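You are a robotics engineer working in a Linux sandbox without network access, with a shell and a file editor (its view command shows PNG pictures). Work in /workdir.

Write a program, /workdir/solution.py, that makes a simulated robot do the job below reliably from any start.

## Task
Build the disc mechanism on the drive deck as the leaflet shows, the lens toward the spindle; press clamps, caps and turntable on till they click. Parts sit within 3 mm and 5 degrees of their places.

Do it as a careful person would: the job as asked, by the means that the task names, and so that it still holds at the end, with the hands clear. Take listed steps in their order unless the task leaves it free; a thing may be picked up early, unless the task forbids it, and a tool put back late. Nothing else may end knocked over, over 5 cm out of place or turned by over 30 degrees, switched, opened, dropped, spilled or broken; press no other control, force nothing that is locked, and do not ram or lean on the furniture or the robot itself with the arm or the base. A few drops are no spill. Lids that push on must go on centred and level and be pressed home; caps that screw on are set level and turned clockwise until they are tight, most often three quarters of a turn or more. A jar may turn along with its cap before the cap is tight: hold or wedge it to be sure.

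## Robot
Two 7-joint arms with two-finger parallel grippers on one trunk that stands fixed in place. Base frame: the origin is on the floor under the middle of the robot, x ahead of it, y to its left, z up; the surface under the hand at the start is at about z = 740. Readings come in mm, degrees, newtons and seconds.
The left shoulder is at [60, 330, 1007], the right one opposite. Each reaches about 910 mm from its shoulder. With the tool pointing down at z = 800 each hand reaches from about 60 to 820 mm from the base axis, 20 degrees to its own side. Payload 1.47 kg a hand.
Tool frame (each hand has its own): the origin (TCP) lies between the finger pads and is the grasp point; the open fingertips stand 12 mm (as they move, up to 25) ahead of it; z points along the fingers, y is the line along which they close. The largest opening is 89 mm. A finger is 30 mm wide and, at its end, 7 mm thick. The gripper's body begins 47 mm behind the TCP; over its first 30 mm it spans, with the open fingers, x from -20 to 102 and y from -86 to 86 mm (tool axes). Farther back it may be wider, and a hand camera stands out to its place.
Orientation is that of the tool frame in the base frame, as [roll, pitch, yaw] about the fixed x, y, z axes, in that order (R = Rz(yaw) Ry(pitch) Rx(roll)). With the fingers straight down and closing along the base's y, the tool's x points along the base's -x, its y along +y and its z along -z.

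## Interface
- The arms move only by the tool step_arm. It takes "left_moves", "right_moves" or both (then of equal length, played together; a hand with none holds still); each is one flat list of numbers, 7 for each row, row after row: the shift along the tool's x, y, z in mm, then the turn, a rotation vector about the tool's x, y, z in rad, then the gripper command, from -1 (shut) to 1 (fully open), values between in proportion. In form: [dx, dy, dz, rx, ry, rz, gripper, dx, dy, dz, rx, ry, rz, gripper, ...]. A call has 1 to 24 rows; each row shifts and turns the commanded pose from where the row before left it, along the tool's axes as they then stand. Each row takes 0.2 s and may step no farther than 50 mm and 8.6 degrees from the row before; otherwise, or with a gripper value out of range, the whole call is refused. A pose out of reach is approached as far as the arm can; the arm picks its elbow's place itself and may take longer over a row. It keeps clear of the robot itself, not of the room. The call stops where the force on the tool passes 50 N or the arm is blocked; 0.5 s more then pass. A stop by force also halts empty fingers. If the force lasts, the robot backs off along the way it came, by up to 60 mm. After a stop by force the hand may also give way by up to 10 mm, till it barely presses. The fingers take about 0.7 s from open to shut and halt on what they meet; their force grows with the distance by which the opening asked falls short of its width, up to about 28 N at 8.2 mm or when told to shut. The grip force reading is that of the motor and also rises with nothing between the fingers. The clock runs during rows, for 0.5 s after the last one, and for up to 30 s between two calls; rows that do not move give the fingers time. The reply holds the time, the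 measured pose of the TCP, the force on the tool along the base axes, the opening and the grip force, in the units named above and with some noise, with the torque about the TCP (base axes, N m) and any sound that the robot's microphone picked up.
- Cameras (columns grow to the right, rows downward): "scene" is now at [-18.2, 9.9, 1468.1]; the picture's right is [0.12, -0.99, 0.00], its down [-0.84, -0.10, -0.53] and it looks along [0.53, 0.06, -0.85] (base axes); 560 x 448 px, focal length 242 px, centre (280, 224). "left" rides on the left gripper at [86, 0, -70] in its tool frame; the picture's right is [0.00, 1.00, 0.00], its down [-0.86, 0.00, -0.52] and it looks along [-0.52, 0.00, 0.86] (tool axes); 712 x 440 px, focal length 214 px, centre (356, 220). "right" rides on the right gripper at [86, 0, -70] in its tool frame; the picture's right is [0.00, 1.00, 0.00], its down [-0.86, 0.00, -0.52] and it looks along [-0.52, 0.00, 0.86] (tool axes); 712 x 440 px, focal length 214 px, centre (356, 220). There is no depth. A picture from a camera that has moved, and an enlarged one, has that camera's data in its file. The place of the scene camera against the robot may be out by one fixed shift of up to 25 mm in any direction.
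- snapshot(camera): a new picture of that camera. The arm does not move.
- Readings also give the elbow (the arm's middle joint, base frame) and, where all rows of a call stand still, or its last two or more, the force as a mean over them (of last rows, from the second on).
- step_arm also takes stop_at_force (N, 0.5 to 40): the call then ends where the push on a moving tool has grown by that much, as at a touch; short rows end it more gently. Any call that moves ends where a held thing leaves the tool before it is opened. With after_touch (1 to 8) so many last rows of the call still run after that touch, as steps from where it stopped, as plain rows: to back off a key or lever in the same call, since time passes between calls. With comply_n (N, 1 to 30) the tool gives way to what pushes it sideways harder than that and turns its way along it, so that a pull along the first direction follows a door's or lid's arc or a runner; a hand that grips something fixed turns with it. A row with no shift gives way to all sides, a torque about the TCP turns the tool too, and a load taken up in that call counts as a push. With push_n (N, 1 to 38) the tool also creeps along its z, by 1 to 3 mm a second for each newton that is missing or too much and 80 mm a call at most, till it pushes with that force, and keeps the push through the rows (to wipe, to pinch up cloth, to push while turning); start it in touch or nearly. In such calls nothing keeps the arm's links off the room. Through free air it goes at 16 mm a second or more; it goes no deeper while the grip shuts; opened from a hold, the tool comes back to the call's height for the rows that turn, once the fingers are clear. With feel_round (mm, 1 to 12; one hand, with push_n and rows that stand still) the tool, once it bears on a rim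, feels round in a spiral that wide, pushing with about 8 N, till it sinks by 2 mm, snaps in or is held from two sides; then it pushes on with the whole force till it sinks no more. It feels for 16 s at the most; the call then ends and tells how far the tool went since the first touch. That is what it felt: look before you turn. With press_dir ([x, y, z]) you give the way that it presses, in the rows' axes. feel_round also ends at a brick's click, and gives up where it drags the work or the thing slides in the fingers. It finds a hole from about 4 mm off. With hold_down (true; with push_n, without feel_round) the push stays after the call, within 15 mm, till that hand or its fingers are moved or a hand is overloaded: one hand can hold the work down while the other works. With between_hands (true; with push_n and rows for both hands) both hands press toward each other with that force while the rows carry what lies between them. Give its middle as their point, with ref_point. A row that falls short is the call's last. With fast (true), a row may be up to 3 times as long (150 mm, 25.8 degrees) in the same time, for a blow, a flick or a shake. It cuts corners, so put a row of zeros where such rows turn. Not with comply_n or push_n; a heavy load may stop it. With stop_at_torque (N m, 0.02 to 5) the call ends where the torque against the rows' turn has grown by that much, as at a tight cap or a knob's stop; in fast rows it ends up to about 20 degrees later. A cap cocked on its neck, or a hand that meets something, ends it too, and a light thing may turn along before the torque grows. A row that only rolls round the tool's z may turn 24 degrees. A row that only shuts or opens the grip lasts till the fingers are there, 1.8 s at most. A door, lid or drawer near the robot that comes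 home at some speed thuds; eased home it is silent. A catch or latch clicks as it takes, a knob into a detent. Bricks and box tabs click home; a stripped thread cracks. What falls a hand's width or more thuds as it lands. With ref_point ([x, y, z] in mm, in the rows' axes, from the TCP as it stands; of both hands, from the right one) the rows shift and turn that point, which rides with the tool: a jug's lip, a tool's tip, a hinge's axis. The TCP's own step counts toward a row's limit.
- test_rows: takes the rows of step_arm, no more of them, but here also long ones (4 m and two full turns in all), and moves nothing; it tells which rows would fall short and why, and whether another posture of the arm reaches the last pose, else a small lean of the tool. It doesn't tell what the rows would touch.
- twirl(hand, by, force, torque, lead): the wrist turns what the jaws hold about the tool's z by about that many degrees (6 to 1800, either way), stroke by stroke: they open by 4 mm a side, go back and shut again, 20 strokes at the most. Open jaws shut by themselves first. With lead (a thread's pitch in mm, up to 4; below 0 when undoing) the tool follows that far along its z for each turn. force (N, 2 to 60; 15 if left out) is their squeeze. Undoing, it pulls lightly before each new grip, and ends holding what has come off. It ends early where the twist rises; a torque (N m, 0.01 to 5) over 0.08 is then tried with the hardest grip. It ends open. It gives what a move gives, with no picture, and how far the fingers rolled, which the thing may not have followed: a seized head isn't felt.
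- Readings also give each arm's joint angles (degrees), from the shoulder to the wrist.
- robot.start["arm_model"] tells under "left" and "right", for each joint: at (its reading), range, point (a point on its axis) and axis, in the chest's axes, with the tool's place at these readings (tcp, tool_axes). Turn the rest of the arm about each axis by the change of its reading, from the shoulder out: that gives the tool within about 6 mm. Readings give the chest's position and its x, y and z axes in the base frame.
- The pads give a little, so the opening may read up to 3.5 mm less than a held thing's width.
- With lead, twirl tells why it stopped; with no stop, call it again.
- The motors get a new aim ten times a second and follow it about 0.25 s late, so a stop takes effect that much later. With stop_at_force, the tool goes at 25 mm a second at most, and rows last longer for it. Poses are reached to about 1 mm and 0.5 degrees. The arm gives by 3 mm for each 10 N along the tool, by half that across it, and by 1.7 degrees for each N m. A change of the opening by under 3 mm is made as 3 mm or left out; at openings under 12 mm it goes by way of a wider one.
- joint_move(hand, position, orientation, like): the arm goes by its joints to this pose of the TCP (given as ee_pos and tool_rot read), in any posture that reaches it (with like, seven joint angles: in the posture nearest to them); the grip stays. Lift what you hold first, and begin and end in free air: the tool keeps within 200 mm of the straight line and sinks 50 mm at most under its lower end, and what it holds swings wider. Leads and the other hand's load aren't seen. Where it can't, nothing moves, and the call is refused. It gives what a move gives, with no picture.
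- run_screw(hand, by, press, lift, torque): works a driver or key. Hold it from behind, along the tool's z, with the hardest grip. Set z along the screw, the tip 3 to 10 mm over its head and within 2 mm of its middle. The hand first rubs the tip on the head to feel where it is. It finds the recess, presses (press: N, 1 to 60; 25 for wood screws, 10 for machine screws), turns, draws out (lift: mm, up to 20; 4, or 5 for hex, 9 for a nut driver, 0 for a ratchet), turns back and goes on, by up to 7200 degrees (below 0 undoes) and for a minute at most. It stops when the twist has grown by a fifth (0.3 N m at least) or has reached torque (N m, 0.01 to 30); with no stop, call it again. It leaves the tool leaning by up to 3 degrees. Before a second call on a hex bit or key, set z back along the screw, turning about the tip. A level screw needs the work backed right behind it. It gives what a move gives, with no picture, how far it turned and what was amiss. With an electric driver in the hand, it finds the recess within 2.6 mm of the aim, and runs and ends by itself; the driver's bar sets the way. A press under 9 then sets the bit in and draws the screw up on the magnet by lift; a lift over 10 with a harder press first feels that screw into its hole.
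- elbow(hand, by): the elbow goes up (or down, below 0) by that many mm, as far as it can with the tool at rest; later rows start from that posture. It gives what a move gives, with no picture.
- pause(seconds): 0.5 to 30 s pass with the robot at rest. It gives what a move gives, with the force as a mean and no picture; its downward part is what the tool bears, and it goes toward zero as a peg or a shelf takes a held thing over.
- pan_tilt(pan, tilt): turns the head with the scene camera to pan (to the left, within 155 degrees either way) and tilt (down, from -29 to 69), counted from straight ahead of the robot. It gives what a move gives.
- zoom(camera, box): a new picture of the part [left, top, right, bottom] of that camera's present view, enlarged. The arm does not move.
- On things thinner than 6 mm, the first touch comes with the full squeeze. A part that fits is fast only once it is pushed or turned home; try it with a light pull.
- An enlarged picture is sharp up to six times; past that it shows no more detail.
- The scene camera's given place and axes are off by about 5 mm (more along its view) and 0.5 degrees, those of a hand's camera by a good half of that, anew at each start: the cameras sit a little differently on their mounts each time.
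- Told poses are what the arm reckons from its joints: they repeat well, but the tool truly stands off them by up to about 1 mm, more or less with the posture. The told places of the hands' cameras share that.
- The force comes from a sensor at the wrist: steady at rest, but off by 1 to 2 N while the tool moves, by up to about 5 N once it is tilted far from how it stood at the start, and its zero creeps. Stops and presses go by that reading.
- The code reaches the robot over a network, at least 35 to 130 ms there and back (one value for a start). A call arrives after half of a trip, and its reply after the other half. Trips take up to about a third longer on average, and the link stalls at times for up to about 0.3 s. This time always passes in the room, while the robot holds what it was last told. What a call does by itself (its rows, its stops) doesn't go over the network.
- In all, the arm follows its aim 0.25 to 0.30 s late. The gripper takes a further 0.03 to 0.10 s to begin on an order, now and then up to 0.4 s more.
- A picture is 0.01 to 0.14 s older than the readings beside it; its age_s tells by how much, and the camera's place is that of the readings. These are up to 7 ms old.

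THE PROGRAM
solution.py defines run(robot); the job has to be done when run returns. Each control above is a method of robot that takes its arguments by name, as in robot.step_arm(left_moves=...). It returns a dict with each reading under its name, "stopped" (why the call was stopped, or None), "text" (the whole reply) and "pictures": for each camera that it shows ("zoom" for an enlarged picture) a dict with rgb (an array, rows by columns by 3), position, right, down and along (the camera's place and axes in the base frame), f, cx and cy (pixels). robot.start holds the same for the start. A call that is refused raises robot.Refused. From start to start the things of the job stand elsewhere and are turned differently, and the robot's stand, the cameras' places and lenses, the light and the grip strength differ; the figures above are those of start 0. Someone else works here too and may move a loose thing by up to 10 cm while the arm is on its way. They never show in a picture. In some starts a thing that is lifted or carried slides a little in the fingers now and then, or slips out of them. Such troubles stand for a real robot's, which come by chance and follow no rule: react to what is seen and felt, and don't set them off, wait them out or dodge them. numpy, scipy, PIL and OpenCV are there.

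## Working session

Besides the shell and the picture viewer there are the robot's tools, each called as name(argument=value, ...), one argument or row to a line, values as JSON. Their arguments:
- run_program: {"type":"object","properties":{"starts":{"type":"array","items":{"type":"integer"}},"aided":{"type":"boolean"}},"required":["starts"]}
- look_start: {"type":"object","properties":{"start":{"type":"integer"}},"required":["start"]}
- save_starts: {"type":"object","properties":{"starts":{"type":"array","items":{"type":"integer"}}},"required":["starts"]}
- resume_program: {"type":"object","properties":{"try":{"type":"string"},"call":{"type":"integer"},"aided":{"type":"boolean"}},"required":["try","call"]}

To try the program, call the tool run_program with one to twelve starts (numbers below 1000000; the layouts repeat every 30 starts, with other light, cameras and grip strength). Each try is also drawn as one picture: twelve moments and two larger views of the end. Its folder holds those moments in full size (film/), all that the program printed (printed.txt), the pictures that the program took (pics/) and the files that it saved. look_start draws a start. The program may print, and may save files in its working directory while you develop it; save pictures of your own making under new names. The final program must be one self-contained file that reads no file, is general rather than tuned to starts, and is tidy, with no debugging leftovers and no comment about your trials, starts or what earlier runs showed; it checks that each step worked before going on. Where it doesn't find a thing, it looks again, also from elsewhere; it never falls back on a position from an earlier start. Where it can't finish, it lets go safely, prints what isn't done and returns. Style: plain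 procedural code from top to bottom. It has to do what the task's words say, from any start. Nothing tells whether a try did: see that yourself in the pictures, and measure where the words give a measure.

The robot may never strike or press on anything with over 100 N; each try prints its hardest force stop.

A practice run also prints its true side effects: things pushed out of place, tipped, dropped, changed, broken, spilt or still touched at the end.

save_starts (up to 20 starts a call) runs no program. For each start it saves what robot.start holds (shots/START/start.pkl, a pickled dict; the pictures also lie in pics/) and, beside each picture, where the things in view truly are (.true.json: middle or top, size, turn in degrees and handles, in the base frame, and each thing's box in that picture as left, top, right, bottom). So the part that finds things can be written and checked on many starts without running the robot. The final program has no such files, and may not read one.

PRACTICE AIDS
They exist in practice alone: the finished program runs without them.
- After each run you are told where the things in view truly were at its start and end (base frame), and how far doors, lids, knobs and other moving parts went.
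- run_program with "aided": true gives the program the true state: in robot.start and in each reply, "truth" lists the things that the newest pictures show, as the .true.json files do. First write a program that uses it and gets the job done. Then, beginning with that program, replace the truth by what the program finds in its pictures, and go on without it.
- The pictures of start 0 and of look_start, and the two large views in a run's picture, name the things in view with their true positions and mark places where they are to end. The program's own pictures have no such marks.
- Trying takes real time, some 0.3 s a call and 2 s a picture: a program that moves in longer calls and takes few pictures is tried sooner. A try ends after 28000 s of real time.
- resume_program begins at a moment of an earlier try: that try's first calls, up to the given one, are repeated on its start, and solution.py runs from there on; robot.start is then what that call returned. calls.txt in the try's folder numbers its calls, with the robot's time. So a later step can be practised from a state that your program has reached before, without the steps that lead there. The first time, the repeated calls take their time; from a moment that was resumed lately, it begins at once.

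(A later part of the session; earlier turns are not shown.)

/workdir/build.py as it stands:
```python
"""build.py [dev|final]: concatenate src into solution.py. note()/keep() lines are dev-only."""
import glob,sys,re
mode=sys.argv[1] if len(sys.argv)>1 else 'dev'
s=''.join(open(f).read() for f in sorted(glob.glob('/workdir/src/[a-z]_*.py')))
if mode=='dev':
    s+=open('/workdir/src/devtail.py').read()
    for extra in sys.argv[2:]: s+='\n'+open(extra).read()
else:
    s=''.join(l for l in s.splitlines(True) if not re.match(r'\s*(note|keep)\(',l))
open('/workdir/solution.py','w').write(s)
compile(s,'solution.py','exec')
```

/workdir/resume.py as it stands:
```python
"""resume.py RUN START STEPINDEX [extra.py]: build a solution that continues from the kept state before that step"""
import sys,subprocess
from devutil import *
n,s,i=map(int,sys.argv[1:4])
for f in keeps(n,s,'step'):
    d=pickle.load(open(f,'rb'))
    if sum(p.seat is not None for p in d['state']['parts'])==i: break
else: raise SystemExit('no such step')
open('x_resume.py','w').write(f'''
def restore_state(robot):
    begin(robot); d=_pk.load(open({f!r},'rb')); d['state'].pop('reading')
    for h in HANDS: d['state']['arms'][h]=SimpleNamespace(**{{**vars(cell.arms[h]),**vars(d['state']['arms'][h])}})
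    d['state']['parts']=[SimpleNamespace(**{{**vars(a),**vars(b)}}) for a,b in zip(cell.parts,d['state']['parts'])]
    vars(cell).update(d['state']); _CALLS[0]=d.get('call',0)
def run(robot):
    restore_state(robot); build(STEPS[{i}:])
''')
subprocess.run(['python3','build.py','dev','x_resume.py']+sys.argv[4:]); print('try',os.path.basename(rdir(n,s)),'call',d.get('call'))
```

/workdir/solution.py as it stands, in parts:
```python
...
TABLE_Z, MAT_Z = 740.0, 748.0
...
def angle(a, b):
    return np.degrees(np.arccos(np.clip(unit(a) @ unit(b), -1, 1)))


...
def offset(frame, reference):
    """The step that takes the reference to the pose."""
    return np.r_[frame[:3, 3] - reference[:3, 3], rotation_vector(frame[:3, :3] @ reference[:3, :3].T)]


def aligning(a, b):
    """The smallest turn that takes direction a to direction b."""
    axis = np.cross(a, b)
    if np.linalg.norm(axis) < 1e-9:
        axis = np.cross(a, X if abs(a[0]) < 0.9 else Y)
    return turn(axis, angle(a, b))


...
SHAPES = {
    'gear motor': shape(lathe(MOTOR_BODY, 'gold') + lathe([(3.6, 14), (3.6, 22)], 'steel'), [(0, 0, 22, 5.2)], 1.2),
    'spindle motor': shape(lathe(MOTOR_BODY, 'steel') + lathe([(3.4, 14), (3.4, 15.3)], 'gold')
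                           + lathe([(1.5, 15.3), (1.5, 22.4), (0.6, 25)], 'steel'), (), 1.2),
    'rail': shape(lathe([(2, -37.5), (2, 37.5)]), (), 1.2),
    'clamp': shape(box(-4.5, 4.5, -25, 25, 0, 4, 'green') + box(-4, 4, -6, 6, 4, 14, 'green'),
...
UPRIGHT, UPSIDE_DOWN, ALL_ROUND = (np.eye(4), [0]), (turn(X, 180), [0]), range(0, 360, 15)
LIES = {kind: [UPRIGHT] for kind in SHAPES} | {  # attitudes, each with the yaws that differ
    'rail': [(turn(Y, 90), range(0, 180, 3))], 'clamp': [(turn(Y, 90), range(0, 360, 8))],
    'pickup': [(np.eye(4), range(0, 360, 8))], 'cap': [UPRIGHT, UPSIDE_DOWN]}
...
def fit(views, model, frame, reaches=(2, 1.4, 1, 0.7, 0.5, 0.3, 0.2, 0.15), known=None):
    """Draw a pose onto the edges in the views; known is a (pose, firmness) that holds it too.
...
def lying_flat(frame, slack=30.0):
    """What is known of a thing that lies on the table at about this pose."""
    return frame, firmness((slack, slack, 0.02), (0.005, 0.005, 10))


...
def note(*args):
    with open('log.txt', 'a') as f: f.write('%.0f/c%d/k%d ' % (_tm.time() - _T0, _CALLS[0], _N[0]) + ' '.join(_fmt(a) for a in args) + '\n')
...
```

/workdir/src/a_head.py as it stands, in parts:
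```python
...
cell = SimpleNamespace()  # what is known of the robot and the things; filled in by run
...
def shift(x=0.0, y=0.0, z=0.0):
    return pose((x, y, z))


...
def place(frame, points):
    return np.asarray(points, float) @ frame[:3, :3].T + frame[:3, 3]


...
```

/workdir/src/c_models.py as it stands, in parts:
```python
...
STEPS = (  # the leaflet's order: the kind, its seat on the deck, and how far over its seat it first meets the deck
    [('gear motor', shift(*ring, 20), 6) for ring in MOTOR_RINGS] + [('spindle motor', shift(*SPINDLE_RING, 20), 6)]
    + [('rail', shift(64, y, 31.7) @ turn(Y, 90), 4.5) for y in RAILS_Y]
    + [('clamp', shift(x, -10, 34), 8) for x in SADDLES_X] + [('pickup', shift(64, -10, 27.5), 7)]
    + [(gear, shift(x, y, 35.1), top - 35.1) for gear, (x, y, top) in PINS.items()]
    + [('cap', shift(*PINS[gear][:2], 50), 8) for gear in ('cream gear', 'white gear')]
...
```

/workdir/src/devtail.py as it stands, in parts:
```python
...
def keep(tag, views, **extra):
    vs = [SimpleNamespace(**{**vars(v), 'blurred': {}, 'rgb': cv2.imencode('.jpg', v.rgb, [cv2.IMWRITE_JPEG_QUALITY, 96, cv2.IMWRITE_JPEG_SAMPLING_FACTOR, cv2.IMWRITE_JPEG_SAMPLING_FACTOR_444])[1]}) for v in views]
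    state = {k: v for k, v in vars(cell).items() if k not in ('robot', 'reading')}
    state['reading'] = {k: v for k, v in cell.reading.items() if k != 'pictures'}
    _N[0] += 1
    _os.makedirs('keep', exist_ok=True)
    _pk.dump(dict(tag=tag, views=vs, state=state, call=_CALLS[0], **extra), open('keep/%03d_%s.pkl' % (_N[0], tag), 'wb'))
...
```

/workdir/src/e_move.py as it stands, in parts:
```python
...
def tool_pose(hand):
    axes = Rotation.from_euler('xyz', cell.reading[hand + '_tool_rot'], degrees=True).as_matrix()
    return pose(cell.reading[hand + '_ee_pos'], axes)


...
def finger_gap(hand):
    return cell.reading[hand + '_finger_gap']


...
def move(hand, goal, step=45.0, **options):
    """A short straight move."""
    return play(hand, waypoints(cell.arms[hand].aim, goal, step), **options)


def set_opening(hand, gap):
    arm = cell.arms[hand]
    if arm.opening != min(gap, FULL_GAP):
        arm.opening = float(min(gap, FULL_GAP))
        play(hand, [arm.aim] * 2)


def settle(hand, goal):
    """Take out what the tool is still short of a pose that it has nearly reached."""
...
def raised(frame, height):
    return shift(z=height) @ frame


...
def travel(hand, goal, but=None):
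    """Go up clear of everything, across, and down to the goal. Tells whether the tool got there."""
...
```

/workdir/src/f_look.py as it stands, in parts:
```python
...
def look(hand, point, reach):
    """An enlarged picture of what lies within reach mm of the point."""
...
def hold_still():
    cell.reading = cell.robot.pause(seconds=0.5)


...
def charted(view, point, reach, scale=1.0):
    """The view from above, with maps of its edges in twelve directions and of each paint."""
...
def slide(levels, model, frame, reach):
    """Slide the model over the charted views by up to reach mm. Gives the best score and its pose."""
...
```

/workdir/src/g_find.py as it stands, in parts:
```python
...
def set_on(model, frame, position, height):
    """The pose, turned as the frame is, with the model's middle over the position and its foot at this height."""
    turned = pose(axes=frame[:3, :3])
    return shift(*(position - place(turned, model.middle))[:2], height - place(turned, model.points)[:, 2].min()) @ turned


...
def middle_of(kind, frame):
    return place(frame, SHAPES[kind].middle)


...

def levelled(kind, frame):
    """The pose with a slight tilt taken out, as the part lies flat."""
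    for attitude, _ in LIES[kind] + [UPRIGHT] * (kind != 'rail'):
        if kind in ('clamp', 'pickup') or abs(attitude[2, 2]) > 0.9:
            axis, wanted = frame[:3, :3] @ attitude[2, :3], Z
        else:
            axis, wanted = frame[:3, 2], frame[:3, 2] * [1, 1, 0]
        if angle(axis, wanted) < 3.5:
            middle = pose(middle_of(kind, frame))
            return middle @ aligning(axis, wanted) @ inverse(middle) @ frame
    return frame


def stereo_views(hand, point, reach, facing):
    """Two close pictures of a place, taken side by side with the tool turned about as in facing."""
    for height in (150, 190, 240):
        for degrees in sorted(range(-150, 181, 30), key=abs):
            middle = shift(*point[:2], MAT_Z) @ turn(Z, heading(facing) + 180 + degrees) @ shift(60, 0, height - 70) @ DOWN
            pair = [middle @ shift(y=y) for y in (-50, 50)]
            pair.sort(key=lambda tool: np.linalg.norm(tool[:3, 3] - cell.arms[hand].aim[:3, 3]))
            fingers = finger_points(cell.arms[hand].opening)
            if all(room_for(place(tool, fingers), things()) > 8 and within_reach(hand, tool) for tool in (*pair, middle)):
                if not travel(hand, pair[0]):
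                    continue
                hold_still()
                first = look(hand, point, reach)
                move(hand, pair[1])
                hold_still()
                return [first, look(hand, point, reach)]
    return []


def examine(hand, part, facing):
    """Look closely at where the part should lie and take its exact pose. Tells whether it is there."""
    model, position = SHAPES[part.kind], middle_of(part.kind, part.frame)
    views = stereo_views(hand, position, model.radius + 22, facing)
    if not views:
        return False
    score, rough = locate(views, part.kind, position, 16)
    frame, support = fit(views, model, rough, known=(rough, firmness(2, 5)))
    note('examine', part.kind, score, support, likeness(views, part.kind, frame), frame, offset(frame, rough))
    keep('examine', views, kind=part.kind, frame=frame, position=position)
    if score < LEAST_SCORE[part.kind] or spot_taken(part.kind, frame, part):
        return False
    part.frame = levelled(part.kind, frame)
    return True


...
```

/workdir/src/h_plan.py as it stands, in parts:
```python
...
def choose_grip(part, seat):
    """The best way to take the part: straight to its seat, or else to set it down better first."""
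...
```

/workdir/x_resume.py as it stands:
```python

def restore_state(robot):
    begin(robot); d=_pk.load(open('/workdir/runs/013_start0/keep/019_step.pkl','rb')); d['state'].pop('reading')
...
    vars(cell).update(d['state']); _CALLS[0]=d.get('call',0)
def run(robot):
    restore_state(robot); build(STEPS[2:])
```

View /workdir/start0/pics/000_right.png

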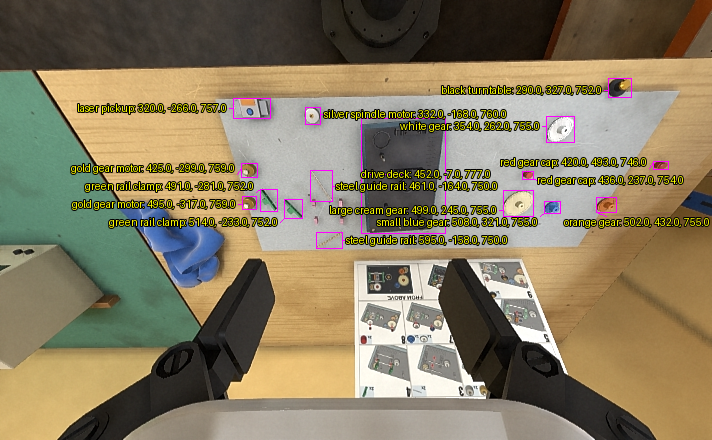

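```bash
cd /workdir && python3 - <<'E'
import re
f='src/g_find.py'; s=open(f).read()
old=s[s.index("def levelled"):s.index("def stereo_views")]
new='''def levelled(kind, frame):
    """The pose set flat on the mat or the table; None where the part plainly does not lie so."""
    middle = middle_of(kind, frame)
    for attitude, _ in LIES[kind] + [UPRIGHT] * (kind != 'rail'):
        if kind in ('clamp', 'pickup') or abs(attitude[2, 2]) > 0.9:
            axis, wanted = frame[:3, :3] @ attitude[2, :3], Z
        else:
            axis, wanted = frame[:3, 2], frame[:3, 2] * [1, 1, 0]
        for height in (MAT_Z, TABLE_Z):
            flat = set_on(SHAPES[kind], aligning(axis, wanted) @ frame, middle, height)
            if angle(axis, wanted) < 3.5 and abs(middle_of(kind, flat)[2] - middle[2]) < 2.5:
                return flat
    return None


'''
s=s.replace(old,new)
s=s.replace('''    part.frame = levelled(part.kind, frame)
    return True''','''    flat = levelled(part.kind, frame)
    part.frame = frame if flat is None else fit(views, model, flat, (1, 0.7, 0.5, 0.3), lying_flat(flat, 3))[0]
    note('flat', flat is not None, offset(part.frame, frame))
    return True''')
open(f,'w').write(s)
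E
python3 resume.py 14 0 3; sed -n 197,201p runs/014_start0/calls.txt; sed -i "s/_CALLS\[0\]=d.get('call',0)/_CALLS[0]=199/" solution.py; tail -8 solution.py
```

```text
try 014_start0 call 56
197 298.4 s step_arm
198 299.5 s pause
199 299.6 s zoom
200 302.2 s joint_move
201 303.3 s pause

def restore_state(robot):
    begin(robot); d=_pk.load(open('/workdir/runs/014_start0/keep/010_step.pkl','rb')); d['state'].pop('reading')
    for h in HANDS: d['state']['arms'][h]=SimpleNamespace(**{**vars(cell.arms[h]),**vars(d['state']['arms'][h])})
    d['state']['parts']=[SimpleNamespace(**{**vars(a),**vars(b)}) for a,b in zip(cell.parts,d['state']['parts'])]
    vars(cell).update(d['state']); _CALLS[0]=199
def run(robot):
    restore_state(robot); build(STEPS[3:])
```

resume_program(
  try="014_start0",
  call=199,
)

```text
start 0: the program ran to its end; ended at 1090 s after 578 calls; force stops 1, the hardest at 50 N; side effects: none; picture: runs/015_start0/film.png
truly, at the start (base frame, mm): drive deck middle [452.0, -7.0, 777.0], turned -176.0 degrees; silver spindle motor middle [332.0, -168.0, 760.0], turned 139.0 degrees; gold gear motor middle [425.0, -299.0, 759.0], turned -1.0 degrees; gold gear motor middle [495.0, -317.0, 759.0], turned -176.0 degrees; large cream gear middle [499.0, 245.0, 755.0], turned -89.0 degrees; white gear middle [354.0, 262.0, 755.0], turned -66.0 degrees; orange gear middle [502.0, 432.0, 755.0], turned 30.0 degrees; small blue gear middle [508.0, 321.0, 755.0], turned -22.0 degrees; steel guide rail middle [461.0, -164.0, 750.0], turned 29.0 degrees; steel guide rail middle [595.0, -158.0, 750.0], turned -55.0 degrees; laser pickup middle [320.0, -266.0, 757.0], turned -180.0 degrees; red gear cap middle [420.0,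 493.0, 746.0], turned 26.0 degrees; red gear cap middle [436.0, 237.0, 754.0], turned 11.0 degrees; green rail clamp middle [514.0, -233.0, 752.0], turned 129.0 degrees; green rail clamp middle [491.0, -281.0, 752.0], turned 117.0 degrees; black turntable middle [290.0, 327.0, 752.0], turned 64.0 degrees
truly, at the end (base frame, mm): drive deck middle [453.0, -7.0, 777.0], turned -176.0 degrees; silver spindle motor middle [450.0, 3.0, 780.0], turned 105.0 degrees; gold gear motor middle [537.0, 44.0, 779.0], turned 24.0 degrees; gold gear motor middle [368.0, -51.0, 779.0], turned -153.0 degrees; large cream gear middle [525.0, -9.0, 791.0], turned -115.0 degrees; white gear middle [393.0, -50.0, 791.0], turned -123.0 degrees; orange gear middle [518.0, 35.0, 791.0], turned 24.0 degrees; small blue gear middle [493.0, -35.0, 791.0], turned 13.0 degrees; laser pickup middle [387.0, -2.0, 783.0], turned -176.0 degrees; red gear cap middle [393.0, -50.0, 805.0], turned -68.0 degrees; red gear cap middle [525.0, -9.0, 805.0], turned -18.0 degrees; green rail clamp middle [422.0, 0.0, 789.0], turned -176.0 degrees; green rail clamp middle [354.0, -5.0, 789.0], turned -176.0 degrees; black turntable middle [290.0, 327.0, 752.0], turned 64.0 degrees; blue cloth middle [632.0, -504.0, 761.0], its own corners [[762.0, -550.0, 741.0], [716.0, -475.0, 741.0], [567.0, -442.0, 741.0], [502.0, -586.0, 762.0]], 28% lying open
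```

```bash
cd /workdir && cut -c1-260 runs/015_start0/log.txt | grep -v candidate
```

```text
71/c205/k1 examine rail 4.72 0.50 1.00 pose([460.36 -163.78 748.56] z[0.89 0.46 0.03] h27.3) [-0.97 -0.64 -1.34 | 0.68 -1.34 0.64]
71/c205/k2 flat True [-0.06 0.08 1.34 | -0.69 1.34 -0.36]
72/c205/k2 plan right 4.24 16 True pose([460.30 -163.70 772.62] z[0.00 -0.00 -1.00] h27.3)
76/c210/k2 last look 0.69 [0.02 -0.11 -0.00 | 0.01 -0.01 0.24]
80/c215/k3   !call 215 step_arm stopped in row 4 (right hand): touch 
80/c215/k3 down [0.28 0.51 0.28 | -0.13 0.05 0.01] [-0.10 -0.10 0.10]
81/c216/k3 gripped 4.10 25.50 [-0.10 -0.10 -0.10]
91/c224/k3 in hand 0.50 [-0.36 -0.83 0.39 | -0.00 -0.13 0.32] deck 0.76 [-0.02 -0.40 -0.21 | 0.07 0.13 -0.04]
97/c227/k4 lowered [0.18 0.55 -0.22 | -0.08 -0.00 0.17] [-1.50 -1.80 6.50]
104/c231/k5 STEP rail True
112/c239/k6 examine rail 5.65 0.62 1.00 pose([594.31 -157.53 749.17] z[-0.57 0.82 -0.01] h-55.0) [-0.16 0.12 -0.73 | -0.37 -0.27 -1.07]
112/c239/k7 flat True [0.08 0.03 0.72 | 0.38 0.26 -0.16]
113/c239/k7 plan right 4.44 16 True pose([594.39 -157.50 772.61] z[0.00 0.00 -1.00] h-55.2)
118/c244/k7 last look 0.71 [-0.01 -0.42 -0.00 | -0.09 -0.06 0.16]
122/c249/k8 down [-0.19 0.61 0.39 | 0.02 0.14 0.13] [-0.50 -0.40 0.00]
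124/c250/k8 gripped 0.00 22.90 [-0.30 -0.20 3.20]
134/c259/k8 examine rail 5.68 0.59 1.00 pose([598.90 -154.95 749.51] z[-0.57 0.82 0.00] h143.1) [-0.49 0.46 -0.40 | 0.00 0.01 -1.33]
134/c259/k9 flat True [0.01 -0.01 0.39 | -0.01 -0.00 0.09]
135/c259/k9 plan right 4.44 16 True pose([598.90 -154.96 772.61] z[-0.00 -0.00 -1.00] h-55.2)
138/c263/k9 last look 0.74 [-0.02 0.22 -0.00 | -0.09 -0.06 0.02]
142/c268/k10 down [-0.09 -0.26 0.09 | 0.08 0.06 0.14] [-0.20 -0.10 1.80]
145/c269/k10 gripped 3.70 26.00 [-0.30 -0.20 1.20]
148/c270/k10   !call 270 step_arm stopped in row 3 (right hand): the held thing left the tool 
155/c278/k10 examine rail 5.67 0.60 1.00 pose([599.65 -154.06 749.45] z[-0.57 0.82 -0.00] h-55.3) [-0.07 -0.15 -0.45 | -0.16 -0.12 -1.11]
155/c278/k11 flat True [0.02 0.05 0.45 | 0.16 0.11 -0.03]
156/c278/k11 plan right 4.44 16 True pose([599.67 -154.01 772.61] z[-0.00 -0.00 -1.00] h-55.1)
160/c282/k11 last look 0.73 [0.12 -0.19 -0.00 | -0.08 -0.05 0.14]
163/c287/k12 down [-0.49 0.80 0.59 | 0.08 0.06 0.04] [-0.10 -0.20 -0.10]
166/c288/k12 gripped 0.00 22.90 [-0.60 0.00 3.90]
179/c297/k12 examine rail 5.67 0.61 1.00 pose([603.48 -151.77 749.46] z[-0.57 0.82 -0.00] h-55.1) [-0.48 0.76 -0.44 | -0.18 -0.13 -1.20]
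179/c297/k13 flat True [-0.03 0.04 0.44 | 0.18 0.13 0.02]
180/c297/k13 plan right 4.44 16 True pose([603.45 -151.73 772.61] z[0.00 0.00 -1.00] h-55.2)
184/c301/k13 last look 0.80 [0.21 -0.13 -0.00 | -0.02 -0.02 0.14]
190/c306/k14 down [-0.56 -1.24 0.19 | 0.13 0.34 0.08] [-0.10 0.00 0.00]
193/c307/k14   !call 307 step_arm stopped in row 1 (right hand): the force on the tool passed its limit at 50 N (the readings are from after the stop) 
193/c307/k14 gripped 0.00 23.10 [-0.20 -0.20 -0.20]
203/c316/k14 examine rail 5.68 0.61 1.00 pose([618.02 -141.38 749.72] z[-0.56 0.83 0.01] h124.1) [0.19 -0.36 -0.18 | 0.29 0.20 0.99]
203/c316/k15 flat True [-0.05 -0.00 0.18 | -0.29 -0.20 0.14]
204/c316/k15 plan right 4.45 16 True pose([617.97 -141.38 772.62] z[-0.00 -0.00 -1.00] h-55.9)
208/c320/k15 last look 0.77 [-0.40 0.33 -0.00 | -0.06 -0.04 0.11]
213/c322/k16 down [-0.17 -0.25 0.19 | -0.06 0.08 -0.13] [1.40 0.20 1.90]
218/c323/k16 gripped 4.10 25.80 [-0.70 -0.40 1.70]
221/c324/k16   !call 324 step_arm stopped in row 3 (right hand): the held thing left the tool 
230/c332/k16 examine rail 5.85 0.58 1.00 pose([616.21 -141.72 749.43] z[-0.56 0.83 -0.01] h-56.3) [-0.53 1.00 -0.47 | -0.27 -0.18 0.96]
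230/c332/k17 flat True [0.06 -0.02 0.46 | 0.27 0.18 -0.11]
232/c332/k17 plan right 4.45 16 True pose([616.28 -141.74 772.61] z[-0.00 -0.00 -1.00] h-56.1)
236/c336/k17 last look 0.80 [0.05 0.19 -0.00 | -0.05 -0.03 -0.00]
240/c341/k18 down [0.17 0.75 0.09 | -0.06 0.08 0.15] [-0.40 -0.20 0.70]
243/c342/k18 gripped 3.70 25.30 [0.20 -0.20 0.00]
255/c350/k18 in hand 0.48 [-0.23 -0.65 0.42 | -0.01 -1.14 0.46] deck 0.71 [-0.27 -0.24 -0.47 | 0.05 0.12 0.03]
260/c353/k19 lowered [-0.55 0.51 1.38 | 0.25 -0.15 0.16] [-3.10 -1.80 7.10]
267/c357/k20 STEP rail True
271/c363/k21 examine clamp 7.06 0.65 0.87 pose([509.38 -226.64 752.29] z[0.58 -0.81 0.00] h19.3) [0.04 -0.35 -0.21 | 0.26 -0.78 1.45]
271/c363/k22 flat True [0.02 -0.02 0.21 | -0.27 0.78 0.15]
272/c363/k22 plan right 18.79 58.00 False pose([515.22 -234.79 771.62] z[0.00 0.00 -1.00] h-54.4)
275/c367/k22 last look 0.93 [0.22 0.10 -0.00 | 0.07 0.06 0.00]
279/c372/k23 down [0.46 -0.20 0.08 | -0.00 0.00 0.20] [-0.10 -0.20 0.00]
281/c373/k23 gripped 50.00 28.60 [0.10 -0.10 0.20]
283/c374/k23 set down pose([582.98 -266.82 770.97] z[-0.43 0.75 -0.50] h120.0) [-11.39 59.00 0.00 71.71 40.78 96.20 -145.11]
287/c376/k23   !refused joint_move it found no way there; nothing moved
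287/c376/k23 set down pose([575.44 -238.71 770.97] z[-0.00 -0.87 -0.50] h-90.0) [30.20 50.65 -0.00 87.64 -48.71 85.20 144.75]
294/c379/k23   !call 379 step_arm stopped in row 5 (right hand): touch 
294/c379/k23 touch [0.36 0.31 1.43 | 0.10 -0.10 -0.13] [-0.90 -0.50 0.60]
305/c390/k23 examine clamp 7.68 0.68 0.92 pose([575.95 -249.30 748.21] z[0.00 -0.01 1.00] h89.7) [-0.31 0.05 0.21 | 0.42 0.07 1.74]
305/c390/k24 flat True [-0.02 -0.02 -0.20 | -0.42 -0.08 -0.00]
306/c390/k24 plan right 5.44 20 True pose([575.93 -249.32 777.47] z[-0.00 0.00 -1.00] h-0.3)
309/c394/k24 last look 0.81 [0.09 0.10 -0.00 | -0.02 -0.05 0.00]
312/c399/k25 down [0.19 0.02 -0.37 | -0.00 -0.00 -0.44] [-0.40 -0.20 0.00]
313/c400/k25 gripped 8.90 27.90 [0.00 -0.30 -0.20]
322/c408/k25 in hand 0.74 [-0.20 -0.11 -0.47 | 0.05 0.34 -0.05] deck 0.68 [-0.22 -0.63 -0.20 | -0.10 0.09 0.07]
329/c413/k26 lowered [0.58 0.01 1.18 | 0.05 -0.24 0.03] [-2.40 -2.00 6.60]
335/c414/k26   !call 414 step_arm None heard: snap
335/c414/k26 pressed [0.08 0.01 0.28 | 0.04 -0.14 0.03] [-9.00 -9.00 24.60] False
340/c418/k27 STEP clamp True
347/c426/k28 examine clamp 6.70 0.70 0.93 pose([488.55 -273.87 752.53] z[0.40 -0.92 0.00] h3.6) [0.17 0.17 0.03 | 0.06 -0.75 -2.25]
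347/c426/k29 flat True [0.00 0.02 -0.03 | -0.05 0.75 0.11]
347/c426/k29 plan right 9.15 62.00 False pose([494.01 -286.19 771.62] z[0.00 0.00 -1.00] h-66.1)
351/c430/k29 last look 0.93 [0.36 -0.05 -0.01 | 0.01 0.02 -0.03]
353/c432/k30 down [1.02 0.14 0.18 | -0.09 -0.04 0.34] [0.20 -0.30 0.00]
354/c433/k30 gripped 50.00 27.80 [0.10 -0.20 -0.10]
357/c434/k30 set down pose([535.74 -261.04 771.49] z[-0.00 -0.87 -0.50] h-90.0) [29.85 43.52 -0.00 100.59 -49.49 81.23 149.03]
369/c438/k30   !call 438 step_arm stopped in row 5 (right hand): touch 
369/c438/k30 touch [0.26 0.14 0.91 | -0.20 -0.15 0.06] [-0.40 -0.30 0.60]
381/c449/k30 examine clamp 7.48 0.69 0.92 pose([536.28 -269.94 747.93] z[0.00 -0.00 1.00] h89.7) [0.25 0.16 -0.07 | 0.24 0.14 1.66]
381/c449/k31 flat True [0.03 -0.02 0.07 | -0.24 -0.14 -0.03]
382/c449/k31 plan right 5.39 20 True pose([536.32 -269.95 777.46] z[-0.00 0.00 -1.00] h-0.4)
385/c453/k31 last look 0.80 [-0.03 0.17 -0.00 | 0.03 -0.05 0.04]
388/c456/k32 down [0.31 -0.12 0.04 | -0.00 -0.00 -0.24] [0.40 -0.30 0.30]
388/c457/k32 gripped 8.90 28.50 [0.00 -0.50 0.30]
395/c465/k32 in hand 0.78 [0.03 -0.01 -0.50 | -0.07 0.80 0.08] deck 0.65 [-0.24 -0.52 -0.25 | -0.10 0.07 -0.09]
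401/c470/k33 lowered [0.38 0.02 1.47 | 0.10 -0.04 -0.15] [-2.00 -3.10 8.80]
407/c471/k33   !call 471 step_arm None heard: snap
407/c471/k33 pressed [0.38 -0.48 0.67 | 0.10 -0.04 -0.25] [-7.00 -10.30 25.10] False
411/c475/k34 STEP clamp True
422/c484/k35 examine pickup 6.57 0.45 0.82 pose([319.97 -266.05 748.57] z[0.02 0.01 1.00] h-179.7) [-0.74 0.22 0.57 | -0.70 0.99 -3.67]
422/c484/k36 flat True [0.18 0.33 -0.57 | 0.67 -1.01 -0.32]
422/c484/k36 plan left 6.79 40.60 True pose([320.15 -265.72 783.03] z[-0.00 0.00 -1.00] h0.0)
426/c488/k36 last look 0.64 [-0.16 -0.24 0.01 | -0.00 -0.11 0.05]
430/c493/k37 down [0.12 0.27 0.86 | -0.00 -0.00 -0.42] [-0.30 -0.20 1.50]
433/c494/k37 gripped 30.00 27.80 [-0.50 0.80 3.70]
442/c502/k37 in hand 0.59 [0.63 -0.20 0.33 | 0.07 -0.33 -0.05] deck 0.65 [-0.07 0.25 -0.30 | 0.01 0.04 0.16]
448/c507/k38 lowered [0.28 -0.06 -0.21 | -0.07 0.29 -0.07] [-1.80 0.10 5.90]
453/c511/k39 STEP pickup True
461/c517/k40 examine cream gear 8.84 0.60 0.98 pose([499.44 245.77 748.26] z[-0.00 -0.01 1.00] h-0.0) [-0.24 0.44 0.26 | 0.37 -0.13 -0.00]
461/c517/k41 flat True [-0.03 -0.01 -0.25 | -0.37 0.13 -0.00]
464/c517/k41 plan left 4.00 25 True pose([499.40 245.76 778.47] z[-0.00 0.00 -1.00] h-15.0)
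468/c521/k41 last look 0.78 [-0.18 -0.02 0.02 | 0.04 0.02 -0.00]
472/c526/k42 down [-0.22 0.07 -0.49 | 0.24 0.14 -0.00] [-0.80 -0.40 0.30]
474/c527/k42 gripped 12.60 27.70 [-0.70 -0.50 0.50]
485/c535/k42 in hand 0.55 [0.45 -0.21 -1.09 | -0.05 -0.02 -0.00] deck 0.66 [0.17 0.07 0.17 | -0.13 -0.20 0.10]
493/c540/k43 lowered [0.25 -0.21 0.40 | 0.14 -0.18 -0.05] [-1.90 0.60 5.00]
498/c544/k44 STEP cream gear True
507/c550/k45 examine orange gear 9.14 0.58 0.98 pose([501.59 432.74 748.48] z[-0.00 -0.01 1.00] h0.0) [-0.21 0.44 0.48 | 0.50 -0.17 0.00]
507/c550/k46 flat True [-0.06 -0.05 -0.47 | -0.50 0.17 -0.00]
511/c550/k46 plan left 6.15 25 True pose([501.52 432.69 778.47] z[0.00 0.00 -1.00] h15.0)
517/c554/k46 last look 0.80 [0.06 0.12 -0.00 | 0.02 -0.06 -0.00]
521/c559/k47 down [0.51 0.19 0.03 | -0.12 0.07 -0.00] [-0.60 -0.20 0.30]
524/c560/k47 gripped 12.60 28.40 [-0.80 -0.20 0.50]
532/c568/k47 in hand 0.59 [0.07 -0.27 -0.66 | 0.02 0.84 0.00] deck 0.65 [-0.06 0.42 -0.11 | 0.13 -0.04 0.15]
538/c570/k48 lowered [0.57 -0.00 0.97 | -0.11 -0.00 -0.11] [-0.70 1.10 7.50]
543/c574/k49 STEP orange gear True
555/c580/k50 examine white gear 6.41 0.64 0.98 pose([354.01 262.60 748.36] z[-0.00 -0.01 1.00] h-0.0) [-0.14 -0.25 0.36 | 0.39 -0.14 0.00]
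555/c580/k51 flat True [0.01 -0.03 -0.35 | -0.39 0.14 -0.00]
558/c580/k51 plan left 4.17 25 True pose([354.02 262.57 778.47] z[0.00 0.00 -1.00] h-15.0)
564/c584/k51 last look 0.79 [-0.11 -0.16 0.01 | 0.07 -0.05 0.00]
567/c589/k52 down [-0.40 -0.91 0.42 | 0.22 0.04 -0.00] [-0.90 -0.50 0.50]
569/c590/k52 gripped 12.90 27.40 [-0.70 -0.40 0.50]
579/c598/k52 in hand 0.41 [1.43 -0.23 -1.46 | -0.01 1.97 0.00] deck 0.62 [0.18 0.28 0.08 | 0.17 -0.08 0.08]
588/c603/k53 lowered [0.92 -1.71 2.19 | -0.24 0.07 -0.24] [-2.00 -1.00 7.90]
592/c607/k54 STEP white gear True
603/c615/k55 examine blue gear 8.29 0.54 0.98 pose([508.06 320.99 748.32] z[0.01 -0.00 1.00] h0.0) [0.37 0.11 0.32 | 0.22 0.41 0.00]
603/c615/k56 flat True [0.01 -0.01 -0.32 | -0.22 -0.41 0.00]
607/c615/k56 plan left 5.37 25 True pose([508.06 320.98 778.47] z[-0.00 0.00 -1.00] h0.0)
612/c619/k56 last look 0.81 [-0.16 -0.09 0.00 | 0.02 -0.02 -0.00]
615/c624/k57 down [0.19 -0.29 -0.37 | 0.10 0.50 0.10] [-0.90 -0.60 0.10]
616/c625/k57 gripped 11.80 27.80 [-0.80 -0.60 0.50]
627/c633/k57 in hand 0.68 [0.32 -0.06 -0.79 | -0.00 0.54 0.00] deck 0.71 [0.14 0.47 -0.08 | -0.06 -0.01 0.17]
636/c638/k58 lowered [0.14 -0.94 0.67 | 0.30 0.01 0.27] [-2.60 0.70 6.30]
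641/c642/k59 STEP blue gear True
651/c648/k60 examine cap 8.09 0.74 0.94 pose([435.33 237.71 748.18] z[0.00 -0.00 1.00] h0.0) [-0.44 0.34 0.18 | 0.10 0.15 -0.00]
651/c648/k61 flat True [0.01 -0.00 -0.17 | -0.10 -0.15 -0.00]
655/c648/k61 plan left 4.84 25 True pose([435.34 237.71 775.17] z[-0.00 0.00 -1.00] h-15.0)
660/c652/k61 last look 0.91 [-0.22 -0.01 -0.00 | -0.01 0.03 0.00]
664/c657/k62 down [0.09 -0.19 -0.57 | 0.30 0.33 -0.30] [-0.70 -0.50 0.20]
665/c658/k62 gripped 12.90 27.60 [-0.60 -0.60 0.20]
675/c666/k62 in hand 0.85 [-0.50 -0.08 0.29 | -0.15 -0.15 -0.00] deck 0.66 [0.20 -0.07 -0.08 | -0.05 -0.17 0.06]
684/c671/k63   !call 671 step_arm stopped in row 5 (left hand): touch 
684/c671/k63 lowered [0.19 -0.53 6.40 | 0.21 -0.04 -0.12] [-0.80 -0.60 0.40]
690/c672/k63   !call 672 step_arm None heard: snap
690/c672/k63 pressed [0.99 -0.83 -3.20 | 0.09 -0.33 -0.02] [-10.90 8.00 23.70] False
697/c676/k64 STEP cap True
708/c684/k65 examine cap 6.01 0.68 0.73 pose([419.77 492.88 740.46] z[-0.00 -0.01 1.00] h-0.0) [0.27 0.00 0.46 | 0.38 -0.10 0.00]
708/c684/k66 flat True [-0.05 -0.09 -0.46 | -0.38 0.10 0.00]
712/c684/k66 plan left 4.89 25 True pose([419.72 492.79 767.17] z[0.00 0.00 -1.00] h30.0)
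717/c689/k66 last look 0.93 [-0.46 -0.10 -0.00 | -0.01 0.02 -0.00]
719/c691/k67 down [-0.26 0.61 -0.47 | -0.14 0.04 -0.40] [-1.00 -0.70 0.30]
720/c692/k67 gripped 12.90 28.20 [-0.90 -0.80 0.50]
728/c700/k67 in hand 0.83 [-0.41 -0.01 -0.04 | -0.09 -0.19 -0.00] deck 0.69 [0.14 0.48 -0.13 | 0.08 -0.12 0.11]
734/c705/k68   !call 705 step_arm stopped in row 5 (left hand): touch 
734/c705/k68 lowered [-0.08 0.15 1.60 | 0.00 -0.20 0.04] [-1.20 -0.60 0.60]
739/c706/k68   !call 706 step_arm None heard: snap
739/c706/k68 pressed [1.02 -1.85 -4.00 | -0.25 -0.36 0.04] [-8.30 7.00 22.40] False
744/c710/k69 STEP cap True
761/c719/k70 examine turntable 9.46 0.56 0.90 pose([292.20 326.79 745.54] z[-0.39 0.01 0.92] h-0.1) [-0.48 -0.35 0.30 | -0.76 -0.72 -0.31]
761/c719/k71 flat False [0.00 0.00 0.00 | 0.00 0.00 0.00]
766/c719/k71 plan right 4.63 26 True pose([281.32 327.04 771.55] z[0.39 -0.01 -0.92] h89.7)
792/c729/k71 examine turntable 9.37 0.62 0.90 pose([292.35 327.21 746.06] z[-0.39 0.01 0.92] h-0.1) [0.23 0.33 0.82 | -0.77 -0.79 -0.31]
792/c729/k72 flat False [0.00 0.00 0.00 | 0.00 0.00 0.00]
798/c729/k72 plan right 4.63 26 True pose([281.43 327.47 772.05] z[0.39 -0.01 -0.92] h89.7)
819/c738/k72 examine turntable 9.29 0.68 0.90 pose([292.32 327.06 745.89] z[-0.39 0.01 0.92] h-0.1) [0.06 -0.26 0.65 | -0.74 -0.67 -0.30]
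819/c738/k73 flat False [0.00 0.00 0.00 | 0.00 0.00 0.00]
824/c738/k73 plan right 4.63 26 True pose([281.45 327.30 771.90] z[0.39 -0.01 -0.92] h89.8)
848/c747/k73 examine turntable 9.35 0.61 0.90 pose([292.44 327.09 745.19] z[-0.38 0.01 0.92] h-0.1) [-0.64 -0.06 -0.05 | -0.81 -0.55 -0.33]
848/c747/k74 flat False [0.00 0.00 0.00 | 0.00 0.00 0.00]
854/c747/k74 plan right 4.62 26 True pose([281.63 327.37 771.23] z[0.38 -0.01 -0.92] h89.7)
874/c756/k74 examine turntable 9.57 0.63 0.89 pose([292.36 326.94 745.56] z[-0.39 0.01 0.92] h-0.1) [-0.02 -0.26 0.32 | -0.86 -0.71 -0.35]
874/c756/k75 flat False [0.00 0.00 0.00 | 0.00 0.00 0.00]
880/c756/k75 plan right 4.63 26 True pose([281.48 327.25 771.57] z[0.39 -0.01 -0.92] h89.7)
901/c765/k75 examine turntable 9.60 0.64 0.91 pose([292.25 327.14 745.77] z[-0.39 0.01 0.92] h-0.1) [-0.03 0.09 0.52 | -0.79 -0.67 -0.32]
901/c765/k76 flat False [0.00 0.00 0.00 | 0.00 0.00 0.00]
905/c765/k76 plan right 4.63 26 True pose([281.39 327.41 771.78] z[0.39 -0.01 -0.92] h89.7)
925/c774/k76 examine turntable 9.25 0.54 0.91 pose([292.31 326.98 745.57] z[-0.39 0.01 0.92] h-0.1) [0.13 -0.27 0.32 | -0.75 -0.66 -0.31]
925/c774/k77 flat False [0.00 0.00 0.00 | 0.00 0.00 0.00]
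930/c774/k77 plan right 4.63 26 True pose([281.45 327.23 771.58] z[0.39 -0.01 -0.92] h89.8)
938/c777/k77 STEP turntable False
```

View /workdir/runs/015_start0/film.png

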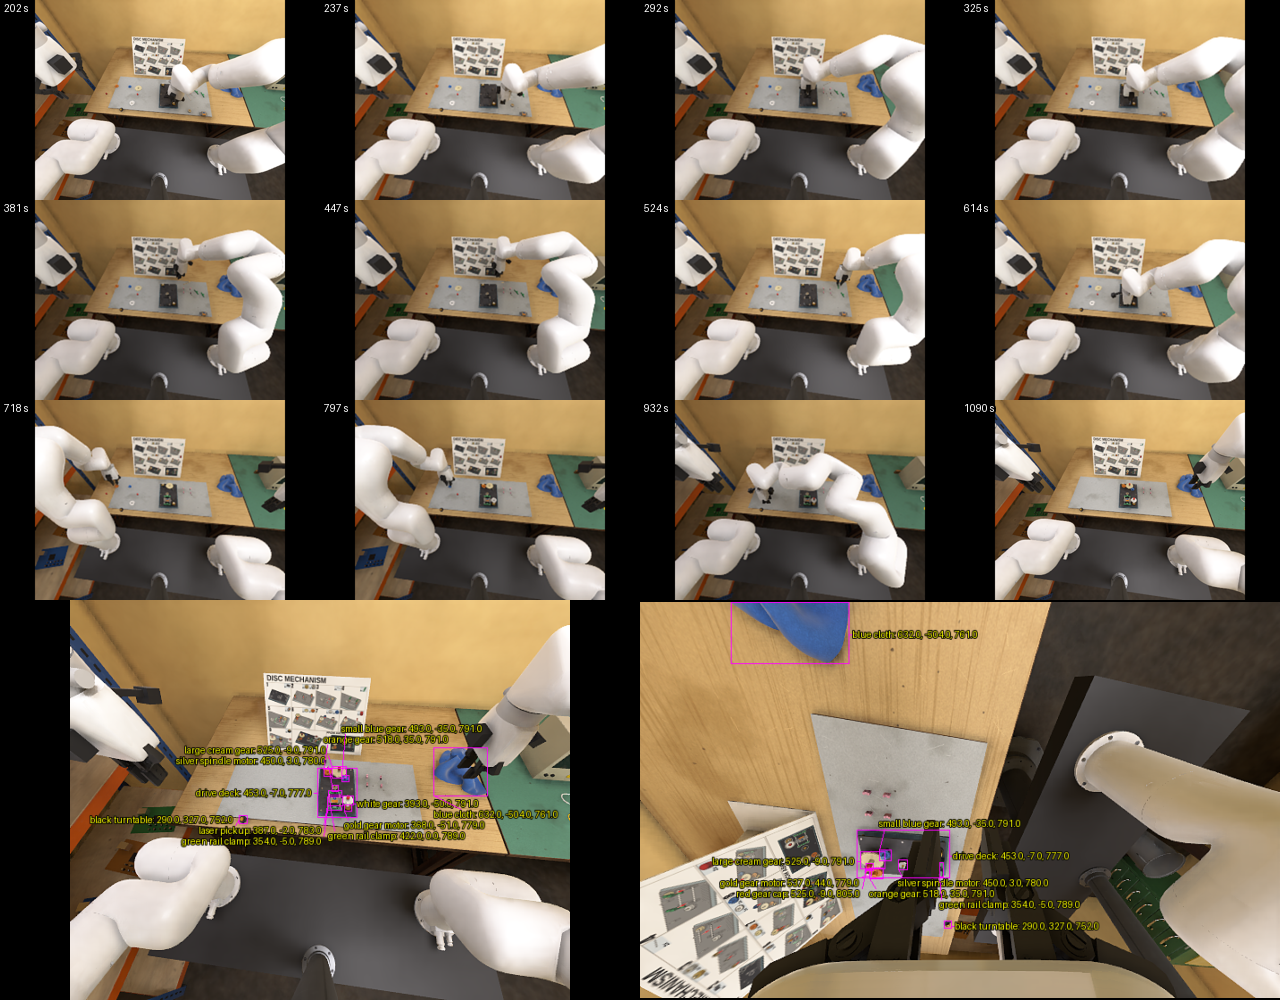

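```bash
cd /workdir
cat > x_rail.py <<'E'
def preload(hand, force, zero):
    arm = cell.arms[hand]
    for _ in range(8):
        f = cell.reading[hand + '_force'][2] - zero
        if f > force - 0.7: break
        move(hand, raised(arm.aim, -max(0.5, 0.3 * (force - f))))
def run(robot):
    restore_state(robot)
    part = next(p for p in cell.parts if p.kind == 'rail' and p.seat is None); seat = STEPS[4][1]
    plan = choose_grip(part, seat); hand = plan.hand; arm = cell.arms[hand]; model = SHAPES['rail']
    examine(hand, part, part.frame @ plan.tool); plan = choose_grip(part, seat)
    for opening, force, shut in [(13, 5, 0), (13, 9, 0), (13, 2, 0), (13, 5, 2.5), (9, 5, 0), (13, 14, 0)] * 3:
        set_opening(hand, opening)
        travel(hand, part.frame @ plan.tool @ shift(z=-30)); hold_still()
        view = look(hand, middle_of('rail', part.frame), 50)
        rough = slide([charted(view, middle_of('rail', part.frame), 90, 1.2)], model, part.frame, 20)[1]
        frame, support = fit([view], model, rough, (1.4, 1, 0.7, 0.5, 0.3), lying_flat(rough, 2))
        part.frame = frame; goal = part.frame @ plan.tool
        move(hand, raised(goal, 6), 10); settle(hand, raised(goal, 6)); zero = cell.reading[hand + '_force'][2]
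        move(hand, raised(arm.aim, -6), 3)
        preload(hand, force, zero)
        a = offset(tool_pose(hand), goal); f0 = cell.reading[hand + '_force']
        set_opening(hand, shut)
        g1, f1, ff = finger_gap(hand), cell.reading[hand + '_force'], cell.reading[hand + '_finger_force']
        move(hand, raised(goal, 20), 7); g2 = finger_gap(hand)
        note('TRY', opening, force, shut, 'sup', support, a, f0, 'gap', g1, ff, f1, 'lifted', g2)
        if g2 > 1:
            hold_still(); keep('held', [look(hand, place(tool_pose(hand), 22 * Z), 20)])
            move(hand, raised(goal, 1.0), 7)
        set_opening(hand, 13); move(hand, raised(goal, 30))
E
python3 resume.py 15 0 4 x_rail.py
```

```text
try 015_start0 call 231
```

resume_program(
  try="015_start0",
  call=231,
)

```text
start 0: the program ran to its end; ended at 688 s after 374 calls; force stops 0; side effects: none; picture: runs/016_start0/film.png
truly, at the start (base frame, mm): drive deck middle [452.0, -7.0, 777.0], turned -176.0 degrees; silver spindle motor middle [332.0, -168.0, 760.0], turned 139.0 degrees; gold gear motor middle [425.0, -299.0, 759.0], turned -1.0 degrees; gold gear motor middle [495.0, -317.0, 759.0], turned -176.0 degrees; large cream gear middle [499.0, 245.0, 755.0], turned -89.0 degrees; white gear middle [354.0, 262.0, 755.0], turned -66.0 degrees; orange gear middle [502.0, 432.0, 755.0], turned 30.0 degrees; small blue gear middle [508.0, 321.0, 755.0], turned -22.0 degrees; steel guide rail middle [461.0, -164.0, 750.0], turned 29.0 degrees; steel guide rail middle [595.0, -158.0, 750.0], turned -55.0 degrees; laser pickup middle [320.0, -266.0, 757.0], turned -180.0 degrees; red gear cap middle [420.0, 493.0, 746.0], turned 26.0 degrees; red gear cap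 middle [436.0, 237.0, 754.0], turned 11.0 degrees; green rail clamp middle [514.0, -233.0, 752.0], turned 129.0 degrees; green rail clamp middle [491.0, -281.0, 752.0], turned 117.0 degrees; black turntable middle [290.0, 327.0, 752.0], turned 64.0 degrees
truly, at the end (base frame, mm): drive deck middle [453.0, -7.0, 777.0], turned -176.0 degrees; silver spindle motor middle [450.0, 3.0, 780.0], turned 105.0 degrees; gold gear motor middle [537.0, 44.0, 779.0], turned 24.0 degrees; gold gear motor middle [368.0, -51.0, 779.0], turned -153.0 degrees; large cream gear middle [500.0, 245.0, 755.0], turned -89.0 degrees; white gear middle [354.0, 262.0, 755.0], turned -66.0 degrees; orange gear middle [502.0, 433.0, 755.0], turned 30.0 degrees; small blue gear middle [508.0, 321.0, 755.0], turned -22.0 degrees; steel guide rail middle [593.0, -154.0, 750.0], turned -55.0 degrees; laser pickup middle [321.0, -266.0, 757.0], turned -180.0 degrees; red gear cap middle [420.0, 493.0, 746.0], turned 26.0 degrees; red gear cap middle [436.0, 237.0, 754.0], turned 11.0 degrees; green rail clamp middle [514.0, -232.0, 752.0], turned 129.0 degrees; green rail clamp middle [492.0, -280.0, 752.0], turned 117.0 degrees; black turntable middle [290.0, 327.0, 752.0], turned 64.0 degrees; pale grey work mat middle [463.0, 55.0, 750.0], turned -89.0 degrees
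```

```bash
cd /workdir && cut -c1-260 runs/016_start0/log.txt | grep -v candidate
```

```text
43/c239/k0 examine rail 5.77 0.62 1.00 pose([594.64 -157.92 749.59] z[-0.57 0.82 -0.01] h-55.1) [0.17 -0.27 -0.31 | -0.34 -0.24 -1.07]
43/c239/k1 flat True [0.03 -0.01 0.31 | 0.34 0.24 -0.08]
67/c255/k1 TRY 13 5 0 sup 0.72 [0.13 0.59 -0.01 | -0.08 -0.06 -0.25] [-2.40 -0.80 6.30] gap 4.10 25.50 [-0.90 -0.80 6.60] lifted 4.10
93/c276/k2 TRY 13 9 0 sup 0.77 [0.61 0.43 0.09 | 0.00 -0.00 0.35] [-3.60 -1.60 10.40] gap 4.10 25.70 [-2.80 -0.50 9.00] lifted 4.10
110/c293/k3 TRY 13 2 0 sup 0.67 [0.39 0.10 0.19 | 0.11 -0.16 -0.21] [-0.30 -0.10 2.20] gap 4.10 25.70 [-0.70 -0.90 2.10] lifted 4.10
134/c310/k4 TRY 13 5 2.50 sup 0.72 [0.29 -0.13 -0.01 | 0.06 -0.08 -0.11] [-2.60 -0.60 6.60] gap 4.10 25.60 [-0.10 -0.30 3.60] lifted 4.10
156/c328/k5 TRY 9 5 0 sup 0.73 [0.62 -0.06 -0.01 | 0.00 -0.00 -0.08] [-2.80 -1.10 6.50] gap 4.10 25.60 [-1.60 -0.60 5.50] lifted 4.10
185/c351/k6 TRY 13 14 0 sup 0.68 [0.98 0.27 0.19 | 0.00 0.00 0.12] [-5.20 -2.20 14.50] gap 4.10 25.40 [-4.10 -2.10 13.30] lifted 4.10
206/c371/k7 TRY 13 5 0 sup 0.81 [-0.11 0.69 -0.01 | -0.06 0.08 -0.09] [-1.20 -0.90 4.50] gap 4.10 25.50 [0.80 -0.50 2.80] lifted 4.10
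235/c393/k8 TRY 13 9 0 sup 0.76 [0.99 0.29 -0.01 | 0.00 0.00 0.10] [-2.20 -1.30 8.50] gap 4.10 25.60 [-3.30 -1.60 8.90] lifted 4.10
257/c412/k9 TRY 13 2 0 sup 0.71 [0.37 -0.48 -0.01 | 0.00 0.00 -0.13] [-0.10 -0.10 2.40] gap 4.10 25.60 [0.10 0.00 0.20] lifted 4.10
283/c434/k10 TRY 13 5 2.50 sup 0.71 [0.92 -0.03 0.09 | 0.00 0.00 0.21] [-0.70 -0.90 4.80] gap 4.10 25.80 [-1.20 -0.90 5.20] lifted 4.10
311/c457/k11 TRY 9 5 0 sup 0.70 [0.14 1.19 -0.11 | -0.09 0.30 -0.43] [-2.30 -0.30 6.10] gap 4.10 25.70 [-0.90 0.10 5.40] lifted 4.10
341/c477/k12 TRY 13 14 0 sup 0.75 [1.03 -0.11 -0.01 | -0.12 0.16 0.36] [-7.10 -2.70 14.90] gap 4.10 25.70 [-5.00 -2.40 13.60] lifted 4.10
366/c494/k13 TRY 13 5 0 sup 0.73 [0.32 0.28 0.09 | 0.06 -0.08 0.13] [-2.60 -0.90 5.60] gap 4.10 25.50 [-0.80 -1.60 4.30] lifted 4.10
391/c516/k14 TRY 13 9 0 sup 0.70 [0.67 0.06 0.09 | 0.06 -0.08 0.30] [-2.70 -1.30 8.90] gap 4.10 25.60 [-1.00 -1.30 5.90] lifted 4.10
413/c537/k15 TRY 13 2 0 sup 0.72 [0.00 -0.60 0.19 | -0.32 -0.23 -0.22] [1.40 -0.30 1.80] gap 4.10 25.20 [0.10 0.60 2.10] lifted 4.10
434/c557/k16 TRY 13 5 2.50 sup 0.70 [0.20 -0.04 -0.01 | 0.11 0.20 -0.15] [-1.60 -0.80 4.50] gap 4.10 25.70 [-1.20 -0.20 4.10] lifted 4.10
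455/c578/k17 TRY 9 5 0 sup 0.73 [0.39 1.12 -0.01 | 0.02 0.14 0.33] [-1.70 -0.90 4.40] gap 4.10 25.40 [-0.60 -0.60 3.50] lifted 4.10
482/c600/k18 TRY 13 14 0 sup 0.72 [0.40 0.20 -0.11 | 0.02 0.14 0.27] [-6.80 -1.40 14.60] gap 4.10 25.80 [-4.40 -1.20 14.30] lifted 4.10
```

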